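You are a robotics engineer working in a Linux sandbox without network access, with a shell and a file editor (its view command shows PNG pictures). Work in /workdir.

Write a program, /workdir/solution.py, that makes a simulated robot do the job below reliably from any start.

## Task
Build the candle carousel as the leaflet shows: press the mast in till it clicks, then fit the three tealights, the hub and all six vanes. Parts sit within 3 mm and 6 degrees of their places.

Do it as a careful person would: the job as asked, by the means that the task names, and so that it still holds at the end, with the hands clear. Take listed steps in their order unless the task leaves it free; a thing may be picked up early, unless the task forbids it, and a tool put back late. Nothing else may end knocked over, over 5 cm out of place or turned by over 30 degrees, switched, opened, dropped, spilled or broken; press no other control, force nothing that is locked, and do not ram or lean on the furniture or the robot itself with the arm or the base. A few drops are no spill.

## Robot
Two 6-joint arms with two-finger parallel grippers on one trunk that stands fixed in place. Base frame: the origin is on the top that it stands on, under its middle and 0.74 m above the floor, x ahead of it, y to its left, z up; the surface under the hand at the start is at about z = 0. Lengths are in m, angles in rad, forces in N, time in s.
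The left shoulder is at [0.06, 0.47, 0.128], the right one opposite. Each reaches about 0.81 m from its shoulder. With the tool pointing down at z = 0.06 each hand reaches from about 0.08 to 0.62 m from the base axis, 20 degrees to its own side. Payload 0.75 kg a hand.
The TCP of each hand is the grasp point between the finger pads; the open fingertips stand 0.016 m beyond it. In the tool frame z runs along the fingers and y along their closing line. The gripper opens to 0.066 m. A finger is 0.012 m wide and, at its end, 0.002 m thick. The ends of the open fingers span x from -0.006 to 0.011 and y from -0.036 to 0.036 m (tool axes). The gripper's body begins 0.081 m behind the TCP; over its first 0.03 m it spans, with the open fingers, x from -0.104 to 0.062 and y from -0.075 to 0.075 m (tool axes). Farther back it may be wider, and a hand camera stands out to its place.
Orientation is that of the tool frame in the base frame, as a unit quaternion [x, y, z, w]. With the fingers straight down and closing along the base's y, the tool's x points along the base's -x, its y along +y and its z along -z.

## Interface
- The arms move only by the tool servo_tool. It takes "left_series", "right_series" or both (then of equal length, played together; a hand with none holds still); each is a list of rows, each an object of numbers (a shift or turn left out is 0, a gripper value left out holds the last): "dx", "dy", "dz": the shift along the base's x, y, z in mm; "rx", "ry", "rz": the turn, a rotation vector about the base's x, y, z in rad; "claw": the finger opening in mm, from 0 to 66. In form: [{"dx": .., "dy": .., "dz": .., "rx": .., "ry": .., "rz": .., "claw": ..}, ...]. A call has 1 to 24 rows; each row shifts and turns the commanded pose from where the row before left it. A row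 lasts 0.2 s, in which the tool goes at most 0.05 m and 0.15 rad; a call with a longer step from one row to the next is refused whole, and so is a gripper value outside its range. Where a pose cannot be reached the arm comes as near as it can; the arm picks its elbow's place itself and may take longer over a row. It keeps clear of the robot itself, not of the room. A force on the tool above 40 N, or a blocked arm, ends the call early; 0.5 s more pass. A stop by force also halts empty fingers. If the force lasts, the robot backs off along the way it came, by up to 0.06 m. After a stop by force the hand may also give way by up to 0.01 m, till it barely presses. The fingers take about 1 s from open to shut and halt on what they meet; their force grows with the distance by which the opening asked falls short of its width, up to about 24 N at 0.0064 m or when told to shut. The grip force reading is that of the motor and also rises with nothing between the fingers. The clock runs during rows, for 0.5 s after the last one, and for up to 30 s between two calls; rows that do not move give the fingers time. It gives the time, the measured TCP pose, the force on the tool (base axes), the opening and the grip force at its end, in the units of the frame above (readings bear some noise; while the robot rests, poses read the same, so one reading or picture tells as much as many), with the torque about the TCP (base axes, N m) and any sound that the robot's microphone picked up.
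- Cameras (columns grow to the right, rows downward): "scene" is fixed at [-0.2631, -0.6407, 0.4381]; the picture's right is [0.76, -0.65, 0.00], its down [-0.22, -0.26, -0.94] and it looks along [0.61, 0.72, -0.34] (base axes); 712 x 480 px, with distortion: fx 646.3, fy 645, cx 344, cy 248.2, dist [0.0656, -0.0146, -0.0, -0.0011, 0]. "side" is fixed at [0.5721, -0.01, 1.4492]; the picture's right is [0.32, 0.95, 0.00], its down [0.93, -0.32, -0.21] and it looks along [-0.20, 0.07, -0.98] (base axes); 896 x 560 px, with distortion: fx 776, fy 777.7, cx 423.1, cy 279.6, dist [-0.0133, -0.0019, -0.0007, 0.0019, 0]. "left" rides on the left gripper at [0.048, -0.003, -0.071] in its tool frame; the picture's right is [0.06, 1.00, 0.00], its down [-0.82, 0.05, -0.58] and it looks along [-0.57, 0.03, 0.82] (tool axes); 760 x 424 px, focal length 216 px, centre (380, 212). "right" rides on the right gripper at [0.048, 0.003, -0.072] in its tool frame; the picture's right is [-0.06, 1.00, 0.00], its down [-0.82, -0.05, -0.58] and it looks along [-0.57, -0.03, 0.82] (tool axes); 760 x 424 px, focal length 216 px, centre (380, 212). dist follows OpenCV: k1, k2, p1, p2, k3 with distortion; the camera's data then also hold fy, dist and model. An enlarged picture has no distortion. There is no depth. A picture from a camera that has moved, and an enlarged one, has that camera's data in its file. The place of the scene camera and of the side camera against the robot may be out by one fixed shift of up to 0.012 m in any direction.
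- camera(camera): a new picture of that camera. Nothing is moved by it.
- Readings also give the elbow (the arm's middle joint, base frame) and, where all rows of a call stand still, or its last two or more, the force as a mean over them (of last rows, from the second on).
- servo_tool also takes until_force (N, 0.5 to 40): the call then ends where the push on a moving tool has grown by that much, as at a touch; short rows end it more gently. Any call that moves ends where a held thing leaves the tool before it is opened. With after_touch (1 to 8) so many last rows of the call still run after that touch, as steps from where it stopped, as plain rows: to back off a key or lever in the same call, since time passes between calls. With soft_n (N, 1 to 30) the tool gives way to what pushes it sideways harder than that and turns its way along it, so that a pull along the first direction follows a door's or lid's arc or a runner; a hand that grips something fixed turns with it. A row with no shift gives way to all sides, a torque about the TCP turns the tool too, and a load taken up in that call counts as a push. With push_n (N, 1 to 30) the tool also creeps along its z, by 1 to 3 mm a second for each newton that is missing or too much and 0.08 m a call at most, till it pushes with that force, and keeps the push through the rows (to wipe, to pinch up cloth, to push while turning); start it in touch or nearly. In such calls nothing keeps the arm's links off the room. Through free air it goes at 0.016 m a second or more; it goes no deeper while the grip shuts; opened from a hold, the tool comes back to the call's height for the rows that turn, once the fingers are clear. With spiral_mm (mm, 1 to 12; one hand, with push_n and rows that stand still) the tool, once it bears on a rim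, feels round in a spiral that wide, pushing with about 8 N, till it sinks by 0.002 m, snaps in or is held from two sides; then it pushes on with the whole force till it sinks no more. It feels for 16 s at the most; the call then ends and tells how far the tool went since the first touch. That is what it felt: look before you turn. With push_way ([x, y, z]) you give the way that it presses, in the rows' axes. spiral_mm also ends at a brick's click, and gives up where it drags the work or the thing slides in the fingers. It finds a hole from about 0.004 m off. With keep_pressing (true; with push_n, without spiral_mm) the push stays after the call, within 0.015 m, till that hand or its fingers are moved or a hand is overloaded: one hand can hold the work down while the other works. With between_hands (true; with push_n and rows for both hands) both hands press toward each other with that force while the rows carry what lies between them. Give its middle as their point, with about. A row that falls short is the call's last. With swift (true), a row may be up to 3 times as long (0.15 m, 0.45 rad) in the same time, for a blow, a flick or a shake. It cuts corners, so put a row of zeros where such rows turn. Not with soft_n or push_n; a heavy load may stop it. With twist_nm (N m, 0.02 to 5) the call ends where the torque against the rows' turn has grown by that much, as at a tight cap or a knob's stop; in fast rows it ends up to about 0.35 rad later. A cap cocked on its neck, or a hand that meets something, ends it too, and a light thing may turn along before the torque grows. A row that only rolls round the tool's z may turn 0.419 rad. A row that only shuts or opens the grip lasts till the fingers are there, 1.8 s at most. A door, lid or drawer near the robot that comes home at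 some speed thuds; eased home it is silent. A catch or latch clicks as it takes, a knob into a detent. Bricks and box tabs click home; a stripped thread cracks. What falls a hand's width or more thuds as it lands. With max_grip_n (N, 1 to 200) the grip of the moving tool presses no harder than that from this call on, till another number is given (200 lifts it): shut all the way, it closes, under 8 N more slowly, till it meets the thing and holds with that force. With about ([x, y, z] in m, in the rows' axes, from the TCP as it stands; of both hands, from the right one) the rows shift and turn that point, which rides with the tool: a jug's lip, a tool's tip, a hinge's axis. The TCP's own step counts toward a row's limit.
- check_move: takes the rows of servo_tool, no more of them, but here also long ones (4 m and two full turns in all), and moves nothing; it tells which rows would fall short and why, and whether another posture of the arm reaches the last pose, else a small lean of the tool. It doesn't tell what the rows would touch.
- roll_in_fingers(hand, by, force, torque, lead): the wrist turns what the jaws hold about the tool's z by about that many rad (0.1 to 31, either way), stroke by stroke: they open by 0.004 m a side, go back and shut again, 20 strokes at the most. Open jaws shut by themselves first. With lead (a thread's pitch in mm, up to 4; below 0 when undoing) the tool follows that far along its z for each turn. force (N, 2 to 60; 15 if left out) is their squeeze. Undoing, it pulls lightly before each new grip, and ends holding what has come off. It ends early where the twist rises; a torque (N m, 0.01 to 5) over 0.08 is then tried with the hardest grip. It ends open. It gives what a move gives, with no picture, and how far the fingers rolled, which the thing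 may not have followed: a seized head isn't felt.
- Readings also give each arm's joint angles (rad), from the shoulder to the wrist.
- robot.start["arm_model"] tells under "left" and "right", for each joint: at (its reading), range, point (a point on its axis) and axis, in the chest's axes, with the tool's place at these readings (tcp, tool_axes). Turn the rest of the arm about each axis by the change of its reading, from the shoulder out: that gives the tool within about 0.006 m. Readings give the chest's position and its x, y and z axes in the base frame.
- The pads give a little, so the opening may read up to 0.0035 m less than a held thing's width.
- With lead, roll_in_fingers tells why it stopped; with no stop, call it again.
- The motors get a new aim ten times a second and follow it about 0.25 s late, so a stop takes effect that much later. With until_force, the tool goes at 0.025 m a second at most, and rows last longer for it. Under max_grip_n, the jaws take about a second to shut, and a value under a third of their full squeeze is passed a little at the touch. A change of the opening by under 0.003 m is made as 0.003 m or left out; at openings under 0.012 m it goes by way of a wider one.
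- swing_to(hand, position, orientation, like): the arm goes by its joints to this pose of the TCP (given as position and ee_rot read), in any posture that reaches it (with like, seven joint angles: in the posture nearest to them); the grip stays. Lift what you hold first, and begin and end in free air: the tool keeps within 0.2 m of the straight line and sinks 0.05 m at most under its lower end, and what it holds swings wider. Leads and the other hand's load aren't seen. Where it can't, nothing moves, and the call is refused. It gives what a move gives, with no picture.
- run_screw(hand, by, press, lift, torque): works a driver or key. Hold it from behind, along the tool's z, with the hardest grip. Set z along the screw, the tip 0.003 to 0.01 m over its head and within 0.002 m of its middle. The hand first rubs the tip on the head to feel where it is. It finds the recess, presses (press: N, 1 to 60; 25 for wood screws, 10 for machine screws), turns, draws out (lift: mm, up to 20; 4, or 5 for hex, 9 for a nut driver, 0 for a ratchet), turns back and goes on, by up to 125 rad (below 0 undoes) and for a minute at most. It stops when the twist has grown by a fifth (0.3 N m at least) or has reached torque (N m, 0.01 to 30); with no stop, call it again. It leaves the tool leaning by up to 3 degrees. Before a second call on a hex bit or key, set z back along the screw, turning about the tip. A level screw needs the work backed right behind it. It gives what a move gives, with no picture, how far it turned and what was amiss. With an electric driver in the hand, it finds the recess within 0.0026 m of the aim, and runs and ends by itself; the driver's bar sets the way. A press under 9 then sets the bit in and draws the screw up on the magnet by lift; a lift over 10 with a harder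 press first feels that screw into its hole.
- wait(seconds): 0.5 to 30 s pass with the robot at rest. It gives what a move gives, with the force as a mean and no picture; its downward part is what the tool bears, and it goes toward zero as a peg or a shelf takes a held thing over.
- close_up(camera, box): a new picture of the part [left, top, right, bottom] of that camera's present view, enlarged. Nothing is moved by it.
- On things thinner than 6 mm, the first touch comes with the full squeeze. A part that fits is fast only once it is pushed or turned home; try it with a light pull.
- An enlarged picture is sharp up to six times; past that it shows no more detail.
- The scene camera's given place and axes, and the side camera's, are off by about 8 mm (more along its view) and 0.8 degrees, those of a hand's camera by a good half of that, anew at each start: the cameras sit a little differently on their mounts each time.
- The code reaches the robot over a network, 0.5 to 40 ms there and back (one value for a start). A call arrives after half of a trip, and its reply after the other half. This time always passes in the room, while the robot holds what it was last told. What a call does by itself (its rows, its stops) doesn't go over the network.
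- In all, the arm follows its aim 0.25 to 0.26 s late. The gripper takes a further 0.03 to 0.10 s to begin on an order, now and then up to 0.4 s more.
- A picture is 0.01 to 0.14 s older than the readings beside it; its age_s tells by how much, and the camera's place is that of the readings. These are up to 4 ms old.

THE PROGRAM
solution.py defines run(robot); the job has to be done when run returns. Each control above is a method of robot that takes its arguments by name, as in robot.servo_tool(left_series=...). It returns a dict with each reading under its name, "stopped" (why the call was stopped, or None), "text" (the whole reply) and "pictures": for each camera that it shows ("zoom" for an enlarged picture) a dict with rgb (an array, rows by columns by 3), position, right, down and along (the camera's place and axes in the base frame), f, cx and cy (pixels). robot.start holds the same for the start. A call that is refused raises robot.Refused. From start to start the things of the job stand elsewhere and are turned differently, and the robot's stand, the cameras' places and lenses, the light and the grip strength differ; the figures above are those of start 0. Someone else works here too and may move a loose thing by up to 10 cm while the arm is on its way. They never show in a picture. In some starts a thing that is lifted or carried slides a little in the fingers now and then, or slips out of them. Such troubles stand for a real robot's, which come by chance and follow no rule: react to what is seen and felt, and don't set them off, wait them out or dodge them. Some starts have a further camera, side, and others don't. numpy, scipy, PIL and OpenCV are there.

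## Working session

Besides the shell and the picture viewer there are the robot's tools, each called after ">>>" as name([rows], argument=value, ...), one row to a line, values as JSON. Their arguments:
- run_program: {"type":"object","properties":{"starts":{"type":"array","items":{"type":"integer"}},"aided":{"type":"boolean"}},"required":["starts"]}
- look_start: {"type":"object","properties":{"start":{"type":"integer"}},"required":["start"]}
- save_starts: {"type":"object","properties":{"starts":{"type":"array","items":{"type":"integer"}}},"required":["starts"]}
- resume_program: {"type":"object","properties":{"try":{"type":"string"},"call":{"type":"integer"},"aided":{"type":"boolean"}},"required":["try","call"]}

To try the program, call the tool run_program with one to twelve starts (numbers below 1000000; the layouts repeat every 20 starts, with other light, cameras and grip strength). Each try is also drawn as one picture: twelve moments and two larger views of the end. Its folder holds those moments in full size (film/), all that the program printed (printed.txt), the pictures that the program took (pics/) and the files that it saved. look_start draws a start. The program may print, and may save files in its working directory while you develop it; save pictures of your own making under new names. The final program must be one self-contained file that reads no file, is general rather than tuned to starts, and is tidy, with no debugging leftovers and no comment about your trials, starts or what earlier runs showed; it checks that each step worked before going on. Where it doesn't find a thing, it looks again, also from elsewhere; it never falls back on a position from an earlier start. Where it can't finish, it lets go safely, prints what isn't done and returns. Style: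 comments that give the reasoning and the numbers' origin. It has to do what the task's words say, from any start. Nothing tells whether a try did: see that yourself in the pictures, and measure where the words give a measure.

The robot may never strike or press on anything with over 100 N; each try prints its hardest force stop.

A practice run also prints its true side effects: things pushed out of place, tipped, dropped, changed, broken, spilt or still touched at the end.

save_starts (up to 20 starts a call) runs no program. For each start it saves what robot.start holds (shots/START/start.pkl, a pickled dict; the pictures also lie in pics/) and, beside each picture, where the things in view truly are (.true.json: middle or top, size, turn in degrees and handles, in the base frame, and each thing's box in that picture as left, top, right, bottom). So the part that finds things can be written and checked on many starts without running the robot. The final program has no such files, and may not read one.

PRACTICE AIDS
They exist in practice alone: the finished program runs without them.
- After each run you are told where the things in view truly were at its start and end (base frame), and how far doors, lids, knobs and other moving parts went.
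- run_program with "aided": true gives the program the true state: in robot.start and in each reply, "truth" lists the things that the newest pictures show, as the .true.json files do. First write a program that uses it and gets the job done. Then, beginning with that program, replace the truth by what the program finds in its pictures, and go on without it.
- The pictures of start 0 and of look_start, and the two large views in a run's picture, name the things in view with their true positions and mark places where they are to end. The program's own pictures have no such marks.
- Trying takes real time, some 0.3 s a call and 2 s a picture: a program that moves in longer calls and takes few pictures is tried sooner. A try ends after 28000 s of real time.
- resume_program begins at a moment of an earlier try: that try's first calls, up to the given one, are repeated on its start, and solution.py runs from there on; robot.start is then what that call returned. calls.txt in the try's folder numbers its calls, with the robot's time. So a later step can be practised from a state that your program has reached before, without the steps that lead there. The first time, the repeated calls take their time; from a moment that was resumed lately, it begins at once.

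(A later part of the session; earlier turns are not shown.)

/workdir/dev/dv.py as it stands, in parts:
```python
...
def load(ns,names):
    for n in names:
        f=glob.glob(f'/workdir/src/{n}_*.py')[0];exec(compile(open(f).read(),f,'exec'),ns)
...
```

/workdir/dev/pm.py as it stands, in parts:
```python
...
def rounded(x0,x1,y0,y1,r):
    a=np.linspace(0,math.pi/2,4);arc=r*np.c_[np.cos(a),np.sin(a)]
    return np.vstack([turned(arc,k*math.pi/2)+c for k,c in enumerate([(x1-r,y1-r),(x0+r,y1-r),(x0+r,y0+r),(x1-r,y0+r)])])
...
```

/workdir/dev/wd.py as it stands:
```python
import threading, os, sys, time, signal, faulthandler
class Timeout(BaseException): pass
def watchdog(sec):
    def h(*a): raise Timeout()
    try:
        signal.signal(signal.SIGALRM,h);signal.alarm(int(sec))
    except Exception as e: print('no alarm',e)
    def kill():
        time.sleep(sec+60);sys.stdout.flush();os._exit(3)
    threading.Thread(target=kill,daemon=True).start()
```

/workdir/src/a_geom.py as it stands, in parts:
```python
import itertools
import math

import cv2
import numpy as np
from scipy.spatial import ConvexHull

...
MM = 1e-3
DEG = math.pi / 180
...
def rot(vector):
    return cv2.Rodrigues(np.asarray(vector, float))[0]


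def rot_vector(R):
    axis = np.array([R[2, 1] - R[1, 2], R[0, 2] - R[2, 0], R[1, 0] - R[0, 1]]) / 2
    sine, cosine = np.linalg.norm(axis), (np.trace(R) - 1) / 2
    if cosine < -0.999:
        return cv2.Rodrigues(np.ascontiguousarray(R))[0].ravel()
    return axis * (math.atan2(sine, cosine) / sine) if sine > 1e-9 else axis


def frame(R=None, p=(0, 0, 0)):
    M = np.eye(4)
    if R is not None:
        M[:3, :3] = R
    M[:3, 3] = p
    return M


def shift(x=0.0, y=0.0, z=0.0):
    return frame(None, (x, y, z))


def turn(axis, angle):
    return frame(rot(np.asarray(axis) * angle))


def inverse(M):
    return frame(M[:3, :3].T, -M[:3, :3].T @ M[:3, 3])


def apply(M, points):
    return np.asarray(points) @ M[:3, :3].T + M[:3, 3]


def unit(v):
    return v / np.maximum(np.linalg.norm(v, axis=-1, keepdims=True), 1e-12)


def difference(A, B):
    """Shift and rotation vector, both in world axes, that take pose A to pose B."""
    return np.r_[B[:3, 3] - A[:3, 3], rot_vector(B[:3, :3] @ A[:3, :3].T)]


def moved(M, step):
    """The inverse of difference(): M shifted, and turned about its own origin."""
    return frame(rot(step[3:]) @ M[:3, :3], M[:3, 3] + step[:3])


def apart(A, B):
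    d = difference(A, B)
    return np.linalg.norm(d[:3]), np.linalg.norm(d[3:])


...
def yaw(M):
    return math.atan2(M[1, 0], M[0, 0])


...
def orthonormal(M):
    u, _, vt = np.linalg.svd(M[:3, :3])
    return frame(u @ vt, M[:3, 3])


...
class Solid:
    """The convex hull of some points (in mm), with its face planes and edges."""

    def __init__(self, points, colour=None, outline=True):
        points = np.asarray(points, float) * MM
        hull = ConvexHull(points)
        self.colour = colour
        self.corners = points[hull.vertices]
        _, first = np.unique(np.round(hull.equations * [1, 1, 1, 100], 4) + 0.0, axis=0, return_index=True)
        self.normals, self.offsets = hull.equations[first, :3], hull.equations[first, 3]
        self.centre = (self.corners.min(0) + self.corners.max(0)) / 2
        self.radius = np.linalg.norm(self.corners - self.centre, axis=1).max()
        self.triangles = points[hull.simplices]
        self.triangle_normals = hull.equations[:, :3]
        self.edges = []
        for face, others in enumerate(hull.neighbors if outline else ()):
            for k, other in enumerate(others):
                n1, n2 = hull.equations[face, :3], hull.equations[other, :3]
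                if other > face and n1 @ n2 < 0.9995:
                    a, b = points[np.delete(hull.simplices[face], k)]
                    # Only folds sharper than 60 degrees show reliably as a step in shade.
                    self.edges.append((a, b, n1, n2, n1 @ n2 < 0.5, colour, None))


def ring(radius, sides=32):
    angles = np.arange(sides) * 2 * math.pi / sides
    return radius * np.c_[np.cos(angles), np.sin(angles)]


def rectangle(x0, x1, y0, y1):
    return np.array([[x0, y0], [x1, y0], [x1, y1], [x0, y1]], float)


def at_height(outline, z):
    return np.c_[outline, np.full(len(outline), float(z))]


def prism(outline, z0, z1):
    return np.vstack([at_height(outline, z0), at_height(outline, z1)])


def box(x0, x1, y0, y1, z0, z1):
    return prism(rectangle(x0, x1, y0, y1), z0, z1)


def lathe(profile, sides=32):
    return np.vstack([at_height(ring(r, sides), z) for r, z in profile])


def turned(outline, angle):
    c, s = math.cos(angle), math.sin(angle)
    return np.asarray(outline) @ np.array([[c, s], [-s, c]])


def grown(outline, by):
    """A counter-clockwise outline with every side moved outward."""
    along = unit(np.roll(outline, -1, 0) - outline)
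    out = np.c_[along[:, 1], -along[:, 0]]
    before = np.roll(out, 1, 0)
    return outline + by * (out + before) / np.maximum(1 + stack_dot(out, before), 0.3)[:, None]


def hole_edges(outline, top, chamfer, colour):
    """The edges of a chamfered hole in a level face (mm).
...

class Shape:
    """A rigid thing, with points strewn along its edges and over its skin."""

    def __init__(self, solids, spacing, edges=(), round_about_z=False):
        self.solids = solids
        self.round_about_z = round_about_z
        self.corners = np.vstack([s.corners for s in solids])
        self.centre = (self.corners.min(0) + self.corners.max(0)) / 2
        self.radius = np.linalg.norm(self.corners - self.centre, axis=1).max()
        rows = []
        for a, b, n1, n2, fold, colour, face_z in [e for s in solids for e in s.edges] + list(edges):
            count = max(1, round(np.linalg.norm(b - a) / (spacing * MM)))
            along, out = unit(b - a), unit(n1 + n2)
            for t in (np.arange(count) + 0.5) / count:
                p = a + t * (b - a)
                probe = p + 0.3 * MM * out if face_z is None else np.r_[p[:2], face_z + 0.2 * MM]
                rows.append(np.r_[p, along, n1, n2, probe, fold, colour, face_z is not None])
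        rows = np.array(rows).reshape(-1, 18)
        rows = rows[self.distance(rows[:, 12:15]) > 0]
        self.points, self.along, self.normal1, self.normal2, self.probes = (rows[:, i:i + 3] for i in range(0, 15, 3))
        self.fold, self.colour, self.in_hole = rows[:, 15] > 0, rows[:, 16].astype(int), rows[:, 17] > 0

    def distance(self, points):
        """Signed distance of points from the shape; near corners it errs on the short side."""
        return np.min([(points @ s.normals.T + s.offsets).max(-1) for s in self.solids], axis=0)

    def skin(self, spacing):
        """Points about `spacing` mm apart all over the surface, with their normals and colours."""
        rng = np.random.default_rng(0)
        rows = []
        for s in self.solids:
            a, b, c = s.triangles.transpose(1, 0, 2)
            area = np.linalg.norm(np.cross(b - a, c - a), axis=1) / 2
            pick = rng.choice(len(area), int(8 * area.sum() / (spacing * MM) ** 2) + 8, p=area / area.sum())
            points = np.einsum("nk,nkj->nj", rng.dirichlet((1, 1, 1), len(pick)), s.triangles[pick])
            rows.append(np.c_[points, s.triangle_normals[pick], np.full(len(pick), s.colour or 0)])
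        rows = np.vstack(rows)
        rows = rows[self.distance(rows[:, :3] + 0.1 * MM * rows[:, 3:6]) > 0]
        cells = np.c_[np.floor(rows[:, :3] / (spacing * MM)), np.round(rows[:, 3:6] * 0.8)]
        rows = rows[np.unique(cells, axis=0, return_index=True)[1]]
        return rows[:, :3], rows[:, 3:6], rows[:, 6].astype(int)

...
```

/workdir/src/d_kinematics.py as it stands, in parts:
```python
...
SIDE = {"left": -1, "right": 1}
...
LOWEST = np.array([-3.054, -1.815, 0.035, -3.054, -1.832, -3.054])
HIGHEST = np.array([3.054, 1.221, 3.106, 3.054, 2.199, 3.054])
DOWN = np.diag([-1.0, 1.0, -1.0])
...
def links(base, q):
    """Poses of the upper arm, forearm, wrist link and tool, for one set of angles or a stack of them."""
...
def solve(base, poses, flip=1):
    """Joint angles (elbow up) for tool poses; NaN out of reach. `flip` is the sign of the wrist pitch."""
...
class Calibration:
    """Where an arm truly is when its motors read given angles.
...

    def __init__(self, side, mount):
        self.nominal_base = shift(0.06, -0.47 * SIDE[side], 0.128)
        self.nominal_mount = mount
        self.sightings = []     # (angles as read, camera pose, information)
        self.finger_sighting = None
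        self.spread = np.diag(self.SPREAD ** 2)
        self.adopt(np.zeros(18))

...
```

```bash
cd /workdir
python3 - <<'EOF'
s=open('/workdir/src/a_geom.py').read()
s=s.replace('''    """The convex hull of some points (in mm), with its face planes and edges."""
''','''    """The convex hull of some points (in mm), with its face planes and edges; see-through without a colour."""
''')
s=s.replace('''        self.solids = solids
        self.round_about_z = round_about_z
''','''        self.solids = solids
        self.opaque = [s for s in solids if s.colour]
''')
s=s.replace("def __init__(self, solids, spacing, edges=(), round_about_z=False):","def __init__(self, solids, spacing, edges=()):")
s=s.replace("[e for s in solids for e in s.edges]","[e for s in self.opaque for e in s.edges]")
s=s.replace("rows = rows[self.distance(rows[:, 12:15]) > 0]","rows = rows[self.distance(rows[:, 12:15], self.opaque) > 0]")
s=s.replace('''    def distance(self, points):''','''    def distance(self, points, solids=None):''')
s=s.replace("for s in self.solids], axis=0)","for s in solids or self.solids], axis=0)")
s=s.replace('''    def skin(self, spacing):
        """Points about `spacing` mm apart all over the surface, with their normals and colours."""
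        rng = np.random.default_rng(0)
        rows = []
        for s in self.solids:''','''    @functools.cache
    def skin(self, spacing, visible=False):
        """Points about `spacing` mm apart all over the surface, with their normals and colours."""
        rng = np.random.default_rng(0)
        rows = []
        solids = self.opaque if visible else self.solids
        for s in solids:''')
s=s.replace("rows = rows[self.distance(rows[:, :3] + 0.1 * MM * rows[:, 3:6]) > 0]","rows = rows[self.distance(rows[:, :3] + 0.1 * MM * rows[:, 3:6], solids) > 0]")
s=s.replace('''        for s in self.solids:
            to_centre''','''        for s in self.opaque:
            to_centre''')
s=s.replace("import itertools\nimport math\n","import functools\nimport heapq\nimport itertools\nimport math\n")
s=s.replace("from scipy.spatial import ConvexHull","from scipy.spatial import ConvexHull, cKDTree")
s=s.replace('''def at_height(outline, z):''','''def rounded(x0, x1, y0, y1, radius):
    arc = ring(radius, 12)[:4]
    centres = rectangle(x0 + radius, x1 - radius, y0 + radius, y1 - radius)
    return np.vstack([turned(arc, (k + 2) * math.pi / 2) + centre for k, centre in enumerate(centres)])


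def at_height(outline, z):''')
s=s.replace('''def box(x0''','''def chamfered(outline, z0, z1, chamfer):
    """A prism from z0 to z1 whose edges at z1 are broken."""
    return np.vstack([prism(outline, z0, z1 - math.copysign(chamfer, z1 - z0)), at_height(grown(outline, -chamfer), z1)])


def box(x0''')
s=s.replace('''class Shape:''','''def rim_edges(outline, z, colour):
    """The rim of a level face, for things whose sides don't show reliably (mm)."""
    rim = at_height(outline, z) * MM
    return [(a, b, Z, unit(0.01 * np.cross(unit(b - a), Z) - Z), False, colour, None)
            for a, b in zip(np.roll(rim, 1, 0), rim)]


class Shape:''')
open('/workdir/src/a_geom.py','w').write(s)
EOF
cat > src/b_models.py <<'EOF'
# --------------------------------------------------------------------------
# The kit and the gripper. Sizes are in mm and were measured in close-ups.
# The world frame lies on the table under the middle of the work board.
# --------------------------------------------------------------------------

TEAL, PINK, WOOD, BRASS, RED, WHITE, BLACK, GREY = range(1, 9)
BOARD_HALF, BOARD_TOP = np.array([0.16, 0.4]), 0.009
HOLDERS = [(x, y) for x in (-90, -15, 60) for y in (-135, -260)]
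HOLDER_TOP = 26
STAND = (70, 150)
BASE_RADIUS, BASE_HEIGHT = 82.1, 20
POCKET_DEPTH = 8
HUB_TOP, SLOT_RADIUS = 14.8, 20.55
PEG_LENGTH, SHANK_HEIGHT, SHANK_WIDTH = 14, 13.4, 8.9
HALF_POCKET = np.array([(20.3, 0), (17.5, 4), (13.1, 9.1), (8.7, 13.9), (3.7, 18.5), (-1.5, 21.6), (-7, 23.1),
                        (-12.7, 22.4), (-17.4, 19.1), (-19.6, 14), (-18.9, 9.1), (-15.8, 5), (-13.5, 0)])
POCKET = np.vstack([HALF_POCKET, HALF_POCKET[-2:0:-1] * [1, -1]])
# In the base's frame; the hearts point outward.
POCKETS = [turn(Z, k * 120 * DEG + math.pi) @ shift(0.05, 0, (BASE_HEIGHT - POCKET_DEPTH) * MM) for k in range(3)]
# In the hub's frame; a vane's frame has its origin where the peg meets the shank, x toward the petal.
SLOTS = [turn(Z, k * 60 * DEG) @ shift(SLOT_RADIUS * MM, 0, HUB_TOP * MM) for k in range(6)]
# The petal's frame in the vane's: x along its midrib, z normal to it.
PETAL = shift(0.0207, 0, 0.011) @ turn(X, 31.5 * DEG)


def board_shape():
    outline = rectangle(-160, 160, -400, 400)
    return Shape([Solid(prism(outline, 0, 9), TEAL, False)], 5, rim_edges(outline, 9, TEAL))


def blocks_shape():
    """The six vane holders and the mast's stand, which are glued to the board."""
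    solids = [Solid(chamfered(rounded(-7, 7, -37, 11, 3) + at, 9, HOLDER_TOP, 0.8), WOOD) for at in HOLDERS]
    solids.append(Solid(chamfered(rounded(-16, 16, -16, 16, 3) + STAND, 9, 27, 0.8), WOOD))
    holes = [e for at in HOLDERS for e in hole_edges(rectangle(-2.8, 2.8, -3.8, 3.8) + at, HOLDER_TOP, 1.2, WOOD)]
    return Shape(solids, 1.5, holes)


def base_shape():
    holes = hole_edges(ring(5.2, 20), BASE_HEIGHT, 1.2, WHITE)
    for pocket in POCKETS:
        holes += hole_edges(turned(POCKET + [50, 0], yaw(pocket)), BASE_HEIGHT, 1.15, WHITE)
    return Shape([Solid(prism(ring(BASE_RADIUS, 48), 0, BASE_HEIGHT), WHITE)], 2, holes)


def mast_shape():
    return Shape([Solid(lathe([(4, 0), (5, 1), (5, 14.5)], 24), BRASS),
                  Solid(lathe([(11, 14), (11, 16.8), (6.3, 21.6)], 24), BRASS),
                  Solid(lathe([(6.25, 15), (6.25, 128), (4.2, 130)], 24), BRASS),
                  Solid(lathe([(2, 129), (2, 147), (0.3, 150)], 12), GREY)], 1.5)


def hub_shape():
    slot = rectangle(SLOT_RADIUS - 3.7, SLOT_RADIUS + 3.7, -2.75, 2.75)
    holes = [e for k in range(6) for e in hole_edges(turned(slot, k * 60 * DEG), HUB_TOP, 1.25, WOOD)]
    return Shape([Solid(chamfered(ring(28.1, 48), 0, HUB_TOP, 1), WOOD),
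                  Solid(lathe([(7.5, 5), (7.5, 30.5), (4.9, 33.7), (3.7, 34)], 24), WOOD)], 1, holes)


def vane_shape():
    t = np.arange(28) * 2 * math.pi / 28
    petal = np.c_[33 * (1 - np.cos(t)), 16.43 * np.sin(t) * (1 - 0.3 * np.cos(t))]
    return Shape([Solid(box(-4.45, 35.5, -SHANK_WIDTH / 2, SHANK_WIDTH / 2, 0, SHANK_HEIGHT), WOOD),
                  Solid(chamfered(rectangle(-3.5, 3.5, -2.5, 2.5), 1, -PEG_LENGTH, 1), WOOD),
                  Solid(apply(PETAL, prism(petal, -0.85, 0.85) * MM) / MM, PINK)], 1)


def tealight_shape():
    """Red wax in a clear cup; only the top of the wax shows crisply."""
    cup, wax = grown(POCKET, -1.5), grown(POCKET, -2.5)
    halves = (slice(0, 13), list(range(12, 24)) + [0])
    return Shape([Solid(prism(cup[half], 0, 18), None, False) for half in halves]
                 + [Solid(prism(wax[half], 1, 15), RED, False) for half in halves]
                 + [Solid(prism(ring(0.8, 6), 15, 24), None, False)], 1, rim_edges(wax, 15, RED))


TIP = np.array([0.00355, 0, 0.0157])    # between the ends of the fingers, in the tool frame
WIDE_OPEN = 0.066


def finger_section(z):
    """A finger tapers to 10 x 1.6 mm; its inner face leans by 6 degrees, so that the tips meet first."""
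    back = TIP[2] / MM - z
    return at_height(rectangle(-1.4 - 0.377 * back, 8.5 + 0.199 * back, 0.108 * back, 1.6 + 0.448 * back), z)


@functools.cache
def fingers_shape(opening_mm):
    solids = []
    for side in (1, -1):
        def placed(points):
            return (points + [0, opening_mm / 2, 0]) * [1, side, 1]
        end = Solid(placed(np.vstack([finger_section(15.7), finger_section(-26)])), BLACK)
        end.edges = [e[:4] + (False,) + e[5:] for e in end.edges if max(e[0][2], e[1][2]) > 0]
        shoulder = np.vstack([finger_section(-26), at_height(rectangle(-24, 21.5, 6, 25.5), -42)])
        heel = np.vstack([shoulder[4:], box(-27.5, 30, 7.3, 29, -63, -51)])
        solids += [end] + [Solid(placed(p), BLACK, False) for p in (shoulder, heel, box(-20, 22, 8.4, 29, -82, -62))]
    return Shape(solids, 1.5)


def gripper_shape():
    """Rail, motor, wrist, hand camera with its stalk, and the housing opposite to it."""
    boxes = [(-40, 32, -75, 75, -108, -80), (-42, 34, -24, 24, -146, -108), (-40, 40, -40, 40, -230, -146),
             (39, 63, -11, 11, -100, -73), (30, 42, -4, 4, -92, -82),
             (-105, -56, -24, 24, -138, -84), (-60, -38, -16, 16, -134, -106)]
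    return Shape([Solid(box(*b), BLACK, False) for b in boxes], 1)


BOARD, BLOCKS, BASE, MAST, HUB, VANE, TEALIGHT, GRIPPER = (
    board_shape(), blocks_shape(), base_shape(), mast_shape(), hub_shape(), vane_shape(), tealight_shape(),
    gripper_shape())
EOF
cat > src/e_arm.py <<'EOF'
# --------------------------------------------------------------------------
# Moving an arm exactly, although its joints are soft and stick
# --------------------------------------------------------------------------

class Trouble(Exception):
    """A step did not work out; the caller looks again and tries anew."""


ROW_SHIFT, ROW_TURN, ROWS_A_CALL = 0.045, 0.14, 24     # just under servo_tool's limits


def pose_from_reading(position, quaternion):
    q = unit(np.array(quaternion, float))
    return frame(rot(2 * math.atan2(np.linalg.norm(q[:3]), q[3]) * unit(q[:3])), position)


def camera_pose(picture):
    return orthonormal(frame(np.c_[picture["right"], picture["down"], picture["along"]], picture["position"]))


def gravity_torques(q):
    """Rough torques of the links' weight (N m); the masses are guesses that only scale the sag."""
    upper, fore, wrist, tool = links(np.eye(4), q)
    elbow, centre = fore[:3, 3], wrist[:3, 3]
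    masses = [(1, 0.8, 0.66 * elbow), (2, 0.7, (elbow + centre) / 2), (5, 0.9, apply(tool, [-0.01, 0, -0.11]))]
    joints = [(Z, 0), (upper[:3, 1], 0), (upper[:3, 1], elbow), (fore[:3, 2], centre), (wrist[:3, 1], centre),
              (tool[:3, 2], centre)]
    return np.array([sum(9.81 * mass * np.cross(at - point, -Z) @ axis for last, mass, at in masses if last >= j)
                     for j, (axis, point) in enumerate(joints)])


class Lag:
    """How far each joint stays behind its command: a sag, plus a dead band on the side it came from.

    Both are followed by a small Kalman filter per joint; the starting values
    were measured with slow steps to and fro.
    """

    SAG = np.array([0, -2.8, -2.5, -12, -8, -8]) * 1e-3      # rad per N m

    def __init__(self):
        self.state = np.c_[np.zeros(6), np.array([4, 11, 8.5, 5, 3, 3]) * 1e-3]
        self.spread = np.array([np.diag([0.004 ** 2, (0.25 * band) ** 2]) for band in self.state[:, 1]])

    @property
    def band(self):
        return self.state[:, 1]

    def sag(self, q):
        return self.SAG * gravity_torques(q) + self.state[:, 0]

    def learn(self, q, lag, direction, distance):
        """`direction` is +-1 for joints that have just slid slowly, else 0."""
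        self.spread[:, 0, 0] += 0.0003 ** 2 + (0.006 * min(distance, 1.0)) ** 2
        surprise = lag - self.sag(q) - direction * self.band
        for j in range(6):
            if direction[j]:
                h = np.array([1, direction[j]])
                gain = self.spread[j] @ h / (h @ self.spread[j] @ h + 0.0007 ** 2)
                self.state[j] += gain * surprise[j]
                self.spread[j] -= np.outer(gain, h @ self.spread[j])
            else:
                self.state[j, 0] += surprise[j] - np.clip(surprise[j], -1.2 * self.band[j], 1.2 * self.band[j])
        self.state[:, 1] = np.clip(self.band, 0.001, 0.025)


class Arm:
    """One arm. `q` and `pose` are true (calibrated) values; `command` is in the motors' own terms."""

    def __init__(self, robot, side):
        self.robot, self.side = robot, side
        start = robot.start
        self.shoulder = frame(np.array(start["chest axes"]).T, start["chest position"]) @ shift(0.06, -0.47 * SIDE[side])
        self.shoulder = orthonormal(self.shoulder)
        self.other = None
        self.held = self.grip = None    # the thing in the fingers, and its pose in the tool frame
        self.cast = (0.0, 0.0)
        self.lag = Lag()
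        self.note(start)
        self.calibration = Calibration(self.shoulder, inverse(self.read_pose) @ camera_pose(start["pictures"][side]))
        self.command = None
        self.log = []

    def note(self, reply):
        self.reply = reply
        self.read_pose = pose_from_reading(reply[self.side + "_position"], reply[self.side + "_ee_rot"])
        self.opening = reply[self.side + "_opening"]
        s = SIDE[self.side]
        coarse = np.array(reply[self.side + "_joint angles"])[[0, 1, 3, 4, 5, 6]] * [s, 1, 1, s, 1, s]
        # The pose reads finer than the joints, but near a straight wrist it doesn't tell the two rolls apart.
        fine = solve(self.shoulder, self.read_pose, np.sign(coarse[4]) or 1)
        self.read_angles = fine if np.all(np.abs(fine - coarse) < 0.03) else coarse

    @property
    def q(self):
        return self.read_angles + self.calibration.offsets

    @property
    def pose(self):
        return self.calibration.tool(self.read_angles)

    def tool(self, q):
        return links(self.calibration.base, q)[..., 3, :, :]

    def angles(self, poses, flip=None):
        """True joint angles for true tool poses; NaN where out of reach or too near a joint's end."""
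        q = solve(self.calibration.base, poses, flip or np.sign(self.q[4]) or 1)
        read = q - self.calibration.offsets
        usable = np.all((read > LOWEST + 0.07) & (read < HIGHEST - 0.07), axis=-1)
        # A nearly straight elbow or wrist turns small corrections into wide swings.
        usable &= (read[..., 2] > 0.48) & (np.abs(read[..., 4]) > 0.25)
        return np.where(usable[..., None], q, np.nan)

    def call(self, method, **arguments):
        reply = method(**arguments)
        for arm in (self, self.other):
            arm.note(reply)
            if arm.held:
                arm.held.pose = arm.pose @ arm.grip
        return reply

    def anchor(self):
        """Make the command known exactly: rows are relative to it, but no reading tells it."""
        self.command = self.read_angles + self.lag.sag(self.q)
        pose = links(self.shoulder, self.command)[3]
        half = rot_vector(pose[:3, :3]) / 2
        quaternion = np.r_[math.sin(np.linalg.norm(half)) * unit(half), math.cos(np.linalg.norm(half))]
        self.call(self.robot.swing_to, hand=self.side, position=pose[:3, 3].tolist(), orientation=quaternion.tolist())

    def send(self, commands, opening=None, **options):
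        """One row for each set of commanded angles. Tells whether all of them ran."""
        poses = links(self.shoulder, np.vstack([self.command, commands]))[:, 3]
        rows = [dict(zip(("dx", "dy", "dz", "rx", "ry", "rz"), (difference(a, b) * [1e3, 1e3, 1e3, 1, 1, 1]).tolist()))
                for a, b in zip(poses, poses[1:])]
        if opening is not None:
            rows[0]["claw"] = min(66.0, max(0.0, opening / MM))
        for first in range(0, len(rows), ROWS_A_CALL):
            reply = self.call(self.robot.servo_tool, **{self.side + "_series": rows[first:first + ROWS_A_CALL]}, **options)
            if reply["stopped"] or "as far as the arm can" in reply["text"]:
                print("cut short", reply["text"][-400:])
                self.command = self.read_angles + self.lag.sag(self.q)
                return False
        self.command = commands[-1]
        return True

    def rows_between(self, a, b, speed):
        """Angles from a to b, evenly spaced so that no row is too long."""
        poses = self.tool(np.linspace(a, b, 13))
        steps = np.array([apart(p, n) for p, n in zip(poses, poses[1:])])
        count = max(12 * (steps / [ROW_SHIFT, ROW_TURN]).max() / speed, np.abs(b - a).max() / 0.3)
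        return np.linspace(a, b, max(1, math.ceil(count)) + 1)[1:]

    def follow(self, path, opening=None, learn=True, **options):
        """Go through closely spaced true angles, leading each joint by its lag."""
        before = self.q
        moves = np.diff(np.vstack([before, path]), axis=0)
        direction, commands = np.zeros(6), []
        for q, move, to_go in zip(path, moves, path[-1] - path + moves):
            direction = np.where(np.abs(move) > 2e-4, np.sign(move), np.where(np.abs(to_go) > 5e-4, np.sign(to_go), direction))
            commands.append(q - self.calibration.offsets + self.lag.sag(q) + direction * self.lag.band)
        finished = self.send(np.array(commands), opening, **options)
        gone = self.q - before
        slid = (np.abs(gone) > 8e-4) & ((gone * direction > 0) | (np.abs(moves[-3:].sum(0)) > 0.02))
        self.log.append((self.reply["clock"], before, path[-1], self.q, self.command.copy(), self.read_angles, direction, self.lag.state.copy(), len(path)))
        if finished and learn:
            self.lag.learn(self.q, self.command - self.read_angles, direction * slid, np.linalg.norm(gone))
        return finished

    def line(self, goal, step):
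        """True angles along a straight line of the tool, `step` (m) apart."""
        start = self.pose
        d = difference(start, goal)
        count = math.ceil(max(np.linalg.norm(d[:3]) / step, np.linalg.norm(d[3:]) / min(8 * step, 0.11), 1))
        poses = np.array([moved(start, d * k / count) for k in range(1, count + 1)])
        path = solve(self.calibration.base, poses, np.sign(self.q[4]) or 1)
        read = path - self.calibration.offsets
        if not (np.all((read > LOWEST + 0.02) & (read < HIGHEST - 0.02))
                and np.abs(np.diff(np.vstack([self.q, path]), axis=0)).max() < 0.5):
            raise Trouble("a short straight move is out of reach")
        return path

    def go(self, goal, step=0.012, within=None, **options):
        """Move straight to a pose; with `within` (m), correct up to three times till the tips are that near."""
        finished = self.follow(self.line(goal, step), **options)
        for _ in range(3 if within else 0):
            if not finished or self.miss(goal) < within:
                break
            finished = self.follow(self.line(goal, step))
        return finished

    def miss(self, goal):
        """How far the fingertips are from where they should be; a turn counts with a lever of 30 mm."""
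        pose = self.pose
        return math.hypot(np.linalg.norm(apply(pose, TIP) - apply(goal, TIP)), 0.03 * apart(pose, goal)[1])
EOF
python3 - <<'EOF'
s=open('/workdir/src/d_kinematics.py').read()
s=s.replace('''    def __init__(self, side, mount):
        self.nominal_base = shift(0.06, -0.47 * SIDE[side], 0.128)
        self.nominal_mount = mount
''','''    def __init__(self, base, mount):
        self.nominal_base, self.nominal_mount = base, mount
''')
open('/workdir/src/d_kinematics.py','w').write(s)
EOF
cat > dev/build.py <<'EOF'
"""python3 dev/build.py [driver.py]  -> solution.py = src modules (+ dev driver)"""
import sys,glob,os
os.chdir('/workdir')
parts=[open(f).read().rstrip('\n') for f in sorted(glob.glob('src/*.py'))]
if len(sys.argv)>1:parts.append(open(sys.argv[1]).read().rstrip('\n'))
open('solution.py','w').write('\n\n\n'.join(parts)+'\n')
import py_compile;py_compile.compile('solution.py',doraise=True,cfile='/tmp/x.pyc');print('built',len(open('solution.py').readlines()),'lines')
EOF
cat > dev/x_ctrl.py <<'EOF'
import sys,time,pickle; sys.path.insert(0,'/workdir/dev')
from wd import *
np.set_printoptions(precision=2,suppress=True,linewidth=170)
def run(robot):
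    watchdog(400);A={h:Arm(robot,h) for h in SIDE};A['left'].other=A['right'];A['right'].other=A['left']
    try:
        rng=np.random.default_rng(0);t0=time.time()
        for h,a in A.items():
            a.anchor();print(h,'anchor',(a.command-a.read_angles)*1e3,a.lag.sag(a.q)*1e3,a.reply['clock']);print(a.reply['text'][:200] if h=='left' else '')
            a.go(frame(DOWN,a.pose[:3,3]*[1,1,0]+[0,0,.27]),.04)
            a.follow(a.rows_between(a.q,a.angles(frame(DOWN,[.28,-SIDE[h]*.42,.28])),1))
        a=A['right']
        for M in(frame(rot(X*.5)@rot(Z*.5)@DOWN,[.33,-.06,.24]),frame(rot(Z*-1.5)@DOWN,[.3,-.25,.12]),frame(rot(Y*.5)@rot(Z*1.)@DOWN,[.2,-.1,.14]),frame(rot(X*1.1)@rot(Z*1.5)@DOWN,[.3,-.15,.16])):
            q=a.angles(M);print('q',q)
            if np.isnan(q).any():continue
            a.follow(a.rows_between(a.q,q,1));print('far',difference(a.pose,M)*1e3)
            for k in range(7):
                g=moved(M,rng.normal(size=6)*[.004,.004,.004,.02,.02,.02]) if k%2==0 else shift(0,0,-.02)@g
                out=''
                for it in range(3):
                    a.go(g,.008);e=difference(a.pose,g)*1e3;out+=f' {e[:3]} {np.linalg.norm(e[3:]):.0f} |'
                    if a.miss(g)<.0004:break
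                print(k,out)
            print('lag',a.lag.state.T*1e3)
        print(time.time()-t0,a.reply['clock'])
    finally: pickle.dump({h:a.log for h,a in A.items()},open('log.pkl','wb'))
EOF
python3 dev/build.py dev/x_ctrl.py; python3 -c "
import time;t=time.time()
import solution as s;print(time.time()-t)
import pickle
class R: start=pickle.load(open('shots/0/start.pkl','rb'))
a=s.Arm(R,'left');print(a.q,a.lag.sag(a.q),a.shoulder)"
```

```text
built 966 lines
0.6062488555908203
[-0.68  0.    1.43 -0.    1.72 -0.67] [ 0.   -0.01 -0.01  0.   -0.   -0.  ] [[ 1.   -0.    0.    0.06]
 [ 0.    1.    0.    0.47]
 [ 0.    0.    1.    0.13]
 [ 0.    0.    0.    1.  ]]
```

>>> run_program(starts=[3,14])

```text
start 3: the program ran to its end; ended at 91 s after 92 calls; force stops 0; side effects: none; picture: runs/007_start3/film.png
truly, at the start (base frame, m): red heart tealight middle [0.15, 0.007, 0.012], turned 154.0 degrees; red heart tealight middle [0.232, 0.376, 0.021], turned 94.0 degrees; red heart tealight middle [0.231, 0.086, 0.021], turned 177.0 degrees; fan hub middle [0.391, 0.353, 0.026], turned 135.0 degrees; petal vane middle [0.186, 0.153, 0.01], turned 77.0 degrees; petal vane middle [0.347, -0.116, 0.019], turned 81.0 degrees; petal vane middle [0.504, -0.011, 0.019], turned -104.0 degrees; petal vane middle [0.235, -0.368, 0.014], turned -161.0 degrees; petal vane middle [0.344, -0.326, 0.019], turned -108.0 degrees; petal vane middle [0.467, -0.297, 0.018], turned -151.0 degrees; brass mast middle [0.443, 0.18, 0.088], turned -90.0 degrees; carousel base middle [0.363, 0.03, 0.019], turned -90.0 degrees; teal work board middle [0.373, 0.03, 0.014], turned -90.0 degrees; candle carousel leaflet middle [0.642, 0.046, 0.133],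 turned -89.0 degrees
truly, at the end (base frame, m): red heart tealight middle [0.15, 0.007, 0.012], turned 154.0 degrees; red heart tealight middle [0.232, 0.376, 0.021], turned 94.0 degrees; red heart tealight middle [0.231, 0.086, 0.021], turned 177.0 degrees; fan hub middle [0.391, 0.353, 0.026], turned 135.0 degrees; petal vane middle [0.186, 0.153, 0.01], turned 77.0 degrees; petal vane middle [0.347, -0.116, 0.019], turned 81.0 degrees; petal vane middle [0.504, -0.011, 0.019], turned -104.0 degrees; petal vane middle [0.235, -0.368, 0.014], turned -161.0 degrees; petal vane middle [0.344, -0.326, 0.019], turned -108.0 degrees; petal vane middle [0.467, -0.297, 0.018], turned -151.0 degrees; brass mast middle [0.443, 0.18, 0.088], turned -90.0 degrees; carousel base middle [0.363, 0.03, 0.019], turned -90.0 degrees; teal work board middle [0.373, 0.03, 0.014], turned -90.0 degrees; candle carousel leaflet middle [0.642, 0.046, 0.133], turned -89.0 degrees
.63  1.56] 7 | [ 0.    0.87 -1.64] 6 |
2  [0.42 0.29 1.49] 5 | [ 1.12 -0.61 -0.41] 5 | [-0.58 -0.41  1.09] 5 |
3  [-0.68 -0.51 -0.31] 5 | [-1.68  0.59  1.19] 5 | [ 0.62 -0.51 -2.21] 2 |
4  [-0.2  -0.68 -0.28] 1 | [ 0.6  -0.18  0.82] 1 | [ 0.7  -0.58  0.52] 2 |
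5  [ 0.7  -0.08 -1.18] 3 | [-0.1   0.52  2.12] 3 | [-0.6   1.52  0.52] 5 |
6  [ 1.15 -0.43  0.89] 3 | [-0.85 -0.13  0.09] 3 | [-1.15 -0.63 -0.81] 8 |
lag [[-0.26  0.4   0.77  1.37  1.25 -1.98]
 [ 1.08 12.25  7.02  1.55  3.65  1.05]]
q [ 0.74 -0.04  1.99  0.    1.19  2.24]
far [ 0.5  -0.8  -1.3  -4.19 -1.56 -4.19]
0  [-0.09  0.18  1.93] 8 | [-0.09 -0.22 -0.67] 4 | [-0.29  1.38 -0.77] 6 |
1  [-0.79  0.88  1.13] 3 | [ 0.21  0.68 -0.47] 3 | [ 0.61 -0.32 -0.77] 4 |
2  [ 0.16 -0.24  0.86] 4 | [ 0.86 -0.54  1.26] 7 | [ 0.06 -0.24 -0.54] 4 |
3  [-0.84 -0.14  0.36] 6 | [ 0.26  0.66 -0.84] 3 | [0.56 0.66 0.66] 2 |
4  [-1.02 -1.02 -1.06] 6 | [-1.22 -0.12 -1.06] 6 | [ 0.38 -0.32  1.14] 4 |
5  [0.08 0.58 0.64] 5 | [0.28 0.18 0.44] 2 | [0.38 0.18 1.04] 2 |
6  [ 1.18 -0.27  0.76] 4 | [ 0.08 -0.17 -0.34] 6 | [-0.32 -0.67 -1.14] 2 |
lag [[-1.39 -0.83  0.88  1.39  1.44  0.38]
 [ 1.1  11.23  6.72  1.25  3.3   1.15]]
q [ 1.    0.31  1.53  0.42  1.59 -0.05]
far [ 0.6  -0.1   0.2   2.86  0.67  7.33]
0  [ 0.81  0.56 -0.27] 8 | [-0.49  0.26 -0.47] 3 | [-0.49  0.36 -0.47] 5 |
1  [-0.39 -0.24 -1.17] 5 | [ 0.11 -0.44  1.13] 4 | [0.71 0.46 1.83] 9 |
2  [-1.65  0.08 -0.88] 1 | [-1.25 -0.12 -0.78] 2 | [-0.25  0.38  1.22] 4 |
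3  [-0.15 -0.42  0.02] 4 | [1.35 0.68 0.72] 6 | [ 0.55 -0.02 -0.18] 4 |
4  [ 0.45 -0.18 -0.44] 3 | [ 0.05 -0.18 -0.94] 5 | [-0.15 -0.18  0.26] 3 |
5  [-0.25 -0.28 -0.14] 4 | [-0.65  0.22  0.76] 3 | [ 0.15 -0.08  0.76] 2 |
6  [0.13 0.18 0.03] 2 |
lag [[ 3.08  0.63 -1.04 -1.99  3.39  4.84]
 [ 1.14 11.18  6.98  1.33  3.4   1.41]]
q [ 0.53 -0.07  2.29  1.46  0.88 -1.97]
far [ 1.9  -1.5  -0.2  -1.8  -4.27 -8.7 ]
0  [-0.18  0.63 -0.91] 9 | [-1.58  1.03  0.59] 7 | [-0.98 -0.37 -0.11] 6 |
1  [ 0.12 -0.17  1.59] 5 | [ 0.32 -0.17 -0.41] 3 | [ 0.22 -0.37 -0.71] 4 |
2  [-1.1   0.11 -1.65] 5 | [0.1  0.01 1.85] 8 | [0.7  0.31 0.55] 1 |
3  [0.2  0.81 1.35] 5 | [ 0.9   0.91 -0.35] 2 | [0.1  0.31 0.95] 2 |
4  [ 0.39 -0.68 -3.08] 5 | [-1.11  0.22  1.22] 6 | [-1.31  0.82 -1.28] 4 |
5  [ 0.39 -0.58  1.62] 4 | [ 0.39 -0.28  0.92] 4 | [ 0.29 -0.38  0.52] 4 |
6  [0.65 0.1  0.47] 4 | [0.45 0.2  0.27] 9 | [ 0.75 -0.9  -0.13] 7 |
lag [[-1.24 -3.49 -0.14 -2.19  1.99 -1.01]
 [ 1.16 10.66  7.03  1.39  3.21  1.29]]
93.43121838569641 91.0

start 14: the program ran to its end; ended at 90 s after 93 calls; force stops 0; side effects: none; picture: runs/007_start14/film.png
truly, at the start (base frame, m): red heart tealight middle [0.233, 0.32, 0.021], turned 32.0 degrees; red heart tealight middle [0.164, -0.07, 0.021], turned -171.0 degrees; red heart tealight middle [0.159, 0.17, 0.02], turned 34.0 degrees; fan hub middle [0.425, 0.175, 0.026], turned -167.0 degrees; petal vane middle [0.159, -0.306, 0.01], turned 69.0 degrees; petal vane middle [0.308, -0.246, 0.029], turned -90.0 degrees; petal vane middle [0.387, -0.191, 0.021], turned -4.0 degrees; petal vane middle [0.26, -0.437, 0.015], turned 99.0 degrees; petal vane middle [0.468, -0.311, 0.019], turned 168.0 degrees; petal vane middle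 [0.38, -0.415, 0.019], turned -134.0 degrees; brass mast middle [0.393, 0.08, 0.088], turned -90.0 degrees; carousel base middle [0.313, -0.07, 0.019], turned -90.0 degrees; teal work board middle [0.323, -0.07, 0.014], turned -90.0 degrees; candle carousel leaflet middle [0.603, -0.059, 0.133], turned -90.0 degrees
truly, at the end (base frame, m): red heart tealight middle [0.233, 0.32, 0.021], turned 32.0 degrees; red heart tealight middle [0.164, -0.07, 0.021], turned -171.0 degrees; red heart tealight middle [0.159, 0.17, 0.02], turned 34.0 degrees; fan hub middle [0.425, 0.175, 0.026], turned -167.0 degrees; petal vane middle [0.159, -0.306, 0.01], turned 69.0 degrees; petal vane middle [0.308, -0.246, 0.029], turned -90.0 degrees; petal vane middle [0.387, -0.191, 0.021], turned -4.0 degrees; petal vane middle [0.26, -0.437, 0.015], turned 99.0 degrees; petal vane middle [0.468, -0.311, 0.019], turned 168.0 degrees; petal vane middle [0.38, -0.415, 0.019], turned -134.0 degrees; brass mast middle [0.393, 0.08, 0.088], turned -90.0 degrees; carousel base middle [0.313, -0.07, 0.019], turned -90.0 degrees; teal work board middle [0.323, -0.07, 0.014], turned -90.0 degrees; candle carousel leaflet middle [0.603, -0.059, 0.133], turned -90.0 degrees
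  1.26] 4 |
2  [-1.88  0.19  4.29] 5 | [-1.08  0.19  0.59] 5 | [ 0.52 -1.31  3.29] 5 |
3  [ 1.02  0.09 -0.11] 5 | [1.22 0.49 0.49] 5 | [ 0.02 -0.41  0.09] 5 |
4  [ 0.6   0.42 -0.28] 3 | [-0.7  -0.28 -0.98] 6 | [-0.9   0.02 -0.48] 3 |
5  [2.8  0.32 2.32] 9 | [ 0.7  -0.58 -1.08] 2 | [-0.3  -0.48 -1.68] 5 |
6  [-0.25  0.77 -0.61] 3 | [ 0.15  0.27 -0.21] 3 | [-0.45 -0.73 -0.51] 8 |
lag [[ 0.32  1.78  0.02 -0.17 -0.98 -1.17]
 [ 2.04 11.55  6.85  1.27  1.81  1.  ]]
q [ 0.74 -0.04  1.99  0.    1.19  2.24]
far [-0.9  -1.1  -1.9  -4.29  1.26 -4.19]
0  [1.01 0.78 1.63] 8 | [-0.59  0.28  0.13] 6 | [-0.39 -0.12 -0.97] 5 |
1  [1.41 0.98 2.03] 2 | [-0.09 -0.02  0.63] 5 | [-0.29 -0.32 -1.27] 3 |
2  [ 0.46 -0.64  0.06] 8 | [ 0.36 -0.04  1.06] 5 | [-0.34 -0.64 -1.74] 6 |
3  [1.06 0.46 0.76] 6 | [-0.14 -0.14 -1.34] 1 | [-0.14  0.06  1.66] 4 |
4  [-1.22 -0.82 -0.06] 3 | [-1.12 -0.42 -0.86] 5 | [0.58 0.58 0.84] 4 |
5  [-0.42  0.08 -0.36] 9 | [-0.02  0.58 -0.66] 4 | [0.08 0.18 1.14] 4 |
6  [ 0.78 -0.37  0.76] 8 | [ 0.58 -0.47  0.46] 4 | [-0.02 -0.07 -0.94] 4 |
lag [[-3.16  2.1  -0.59  3.47 -0.01 -4.43]
 [ 1.99 10.51  6.16  1.06  1.94  1.03]]
q [ 1.    0.31  1.53  0.42  1.59 -0.05]
far [-0.5  -0.5  -2.   -2.41 -3.78  4.06]
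0  [ 0.11  0.26 -0.37] 8 | [-0.39 -0.04 -0.77] 4 | [-0.09 -0.34 -0.07] 5 |
1  [-0.29 -0.44 -0.37] 4 | [-0.59 -0.54 -0.07] 3 | [-0.39 -0.54 -0.07] 3 |
2  [-0.65  0.88  2.22] 8 | [-0.45 -0.02  1.02] 9 | [-0.15 -0.62  0.32] 3 |
3  [ 0.65  0.88 -1.58] 2 | [0.25 0.48 1.02] 4 | [ 0.45 -0.02  0.62] 2 |
4  [ 1.25 -0.08  2.26] 6 | [-0.65 -0.68 -2.54] 3 | [-0.25 -0.18  0.26] 4 |
5  [0.25 0.32 0.26] 3 | [-0.25 -0.38  0.96] 3 | [-0.15 -0.48  1.16] 4 |
6  [0.83 0.88 0.13] 2 | [ 0.13 -0.02 -0.07] 2 |
lag [[-0.57  2.8  -2.05  0.67  2.89 -1.64]
 [ 2.16 10.91  6.25  1.21  1.9   1.11]]
q [ 0.53 -0.07  2.29  1.46  0.88 -1.98]
far [-0.2  -0.3  -2.9  -1.71 -1.86 -7.22]
0  [ 0.62 -0.07  0.89] 13 | [-0.68 -0.17  2.09] 4 | [-0.08  0.23  0.69] 6 |
1  [ 0.52  0.73 -0.31] 4 | [-0.18  0.33  2.39] 1 | [ 0.12  0.23 -0.61] 3 |
2  [ 0.5  -1.19 -0.35] 6 | [-0.1  -0.89 -1.15] 3 | [-0.9  -0.59  1.25] 1 |
3  [-1.1   0.01  0.05] 3 | [-1.    0.11  0.25] 2 | [0.4  0.21 0.35] 2 |
4  [1.79 0.62 0.52] 7 | [0.19 0.72 0.62] 3 | [ 0.79  0.22 -0.28] 5 |
5  [-0.31  0.22  0.82] 6 | [-0.61 -0.08  0.02] 4 | [-0.01  0.22 -1.18] 5 |
6  [ 0.95 -0.   -0.33] 5 | [-0.45 -0.3   1.77] 3 | [-0.65  0.1   0.57] 2 |
lag [[-0.98  1.33 -3.79 -4.03  3.69  1.06]
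 [ 2.31 10.22  6.74  1.87  1.9   1.06]]
91.5115954875946 90.0
```

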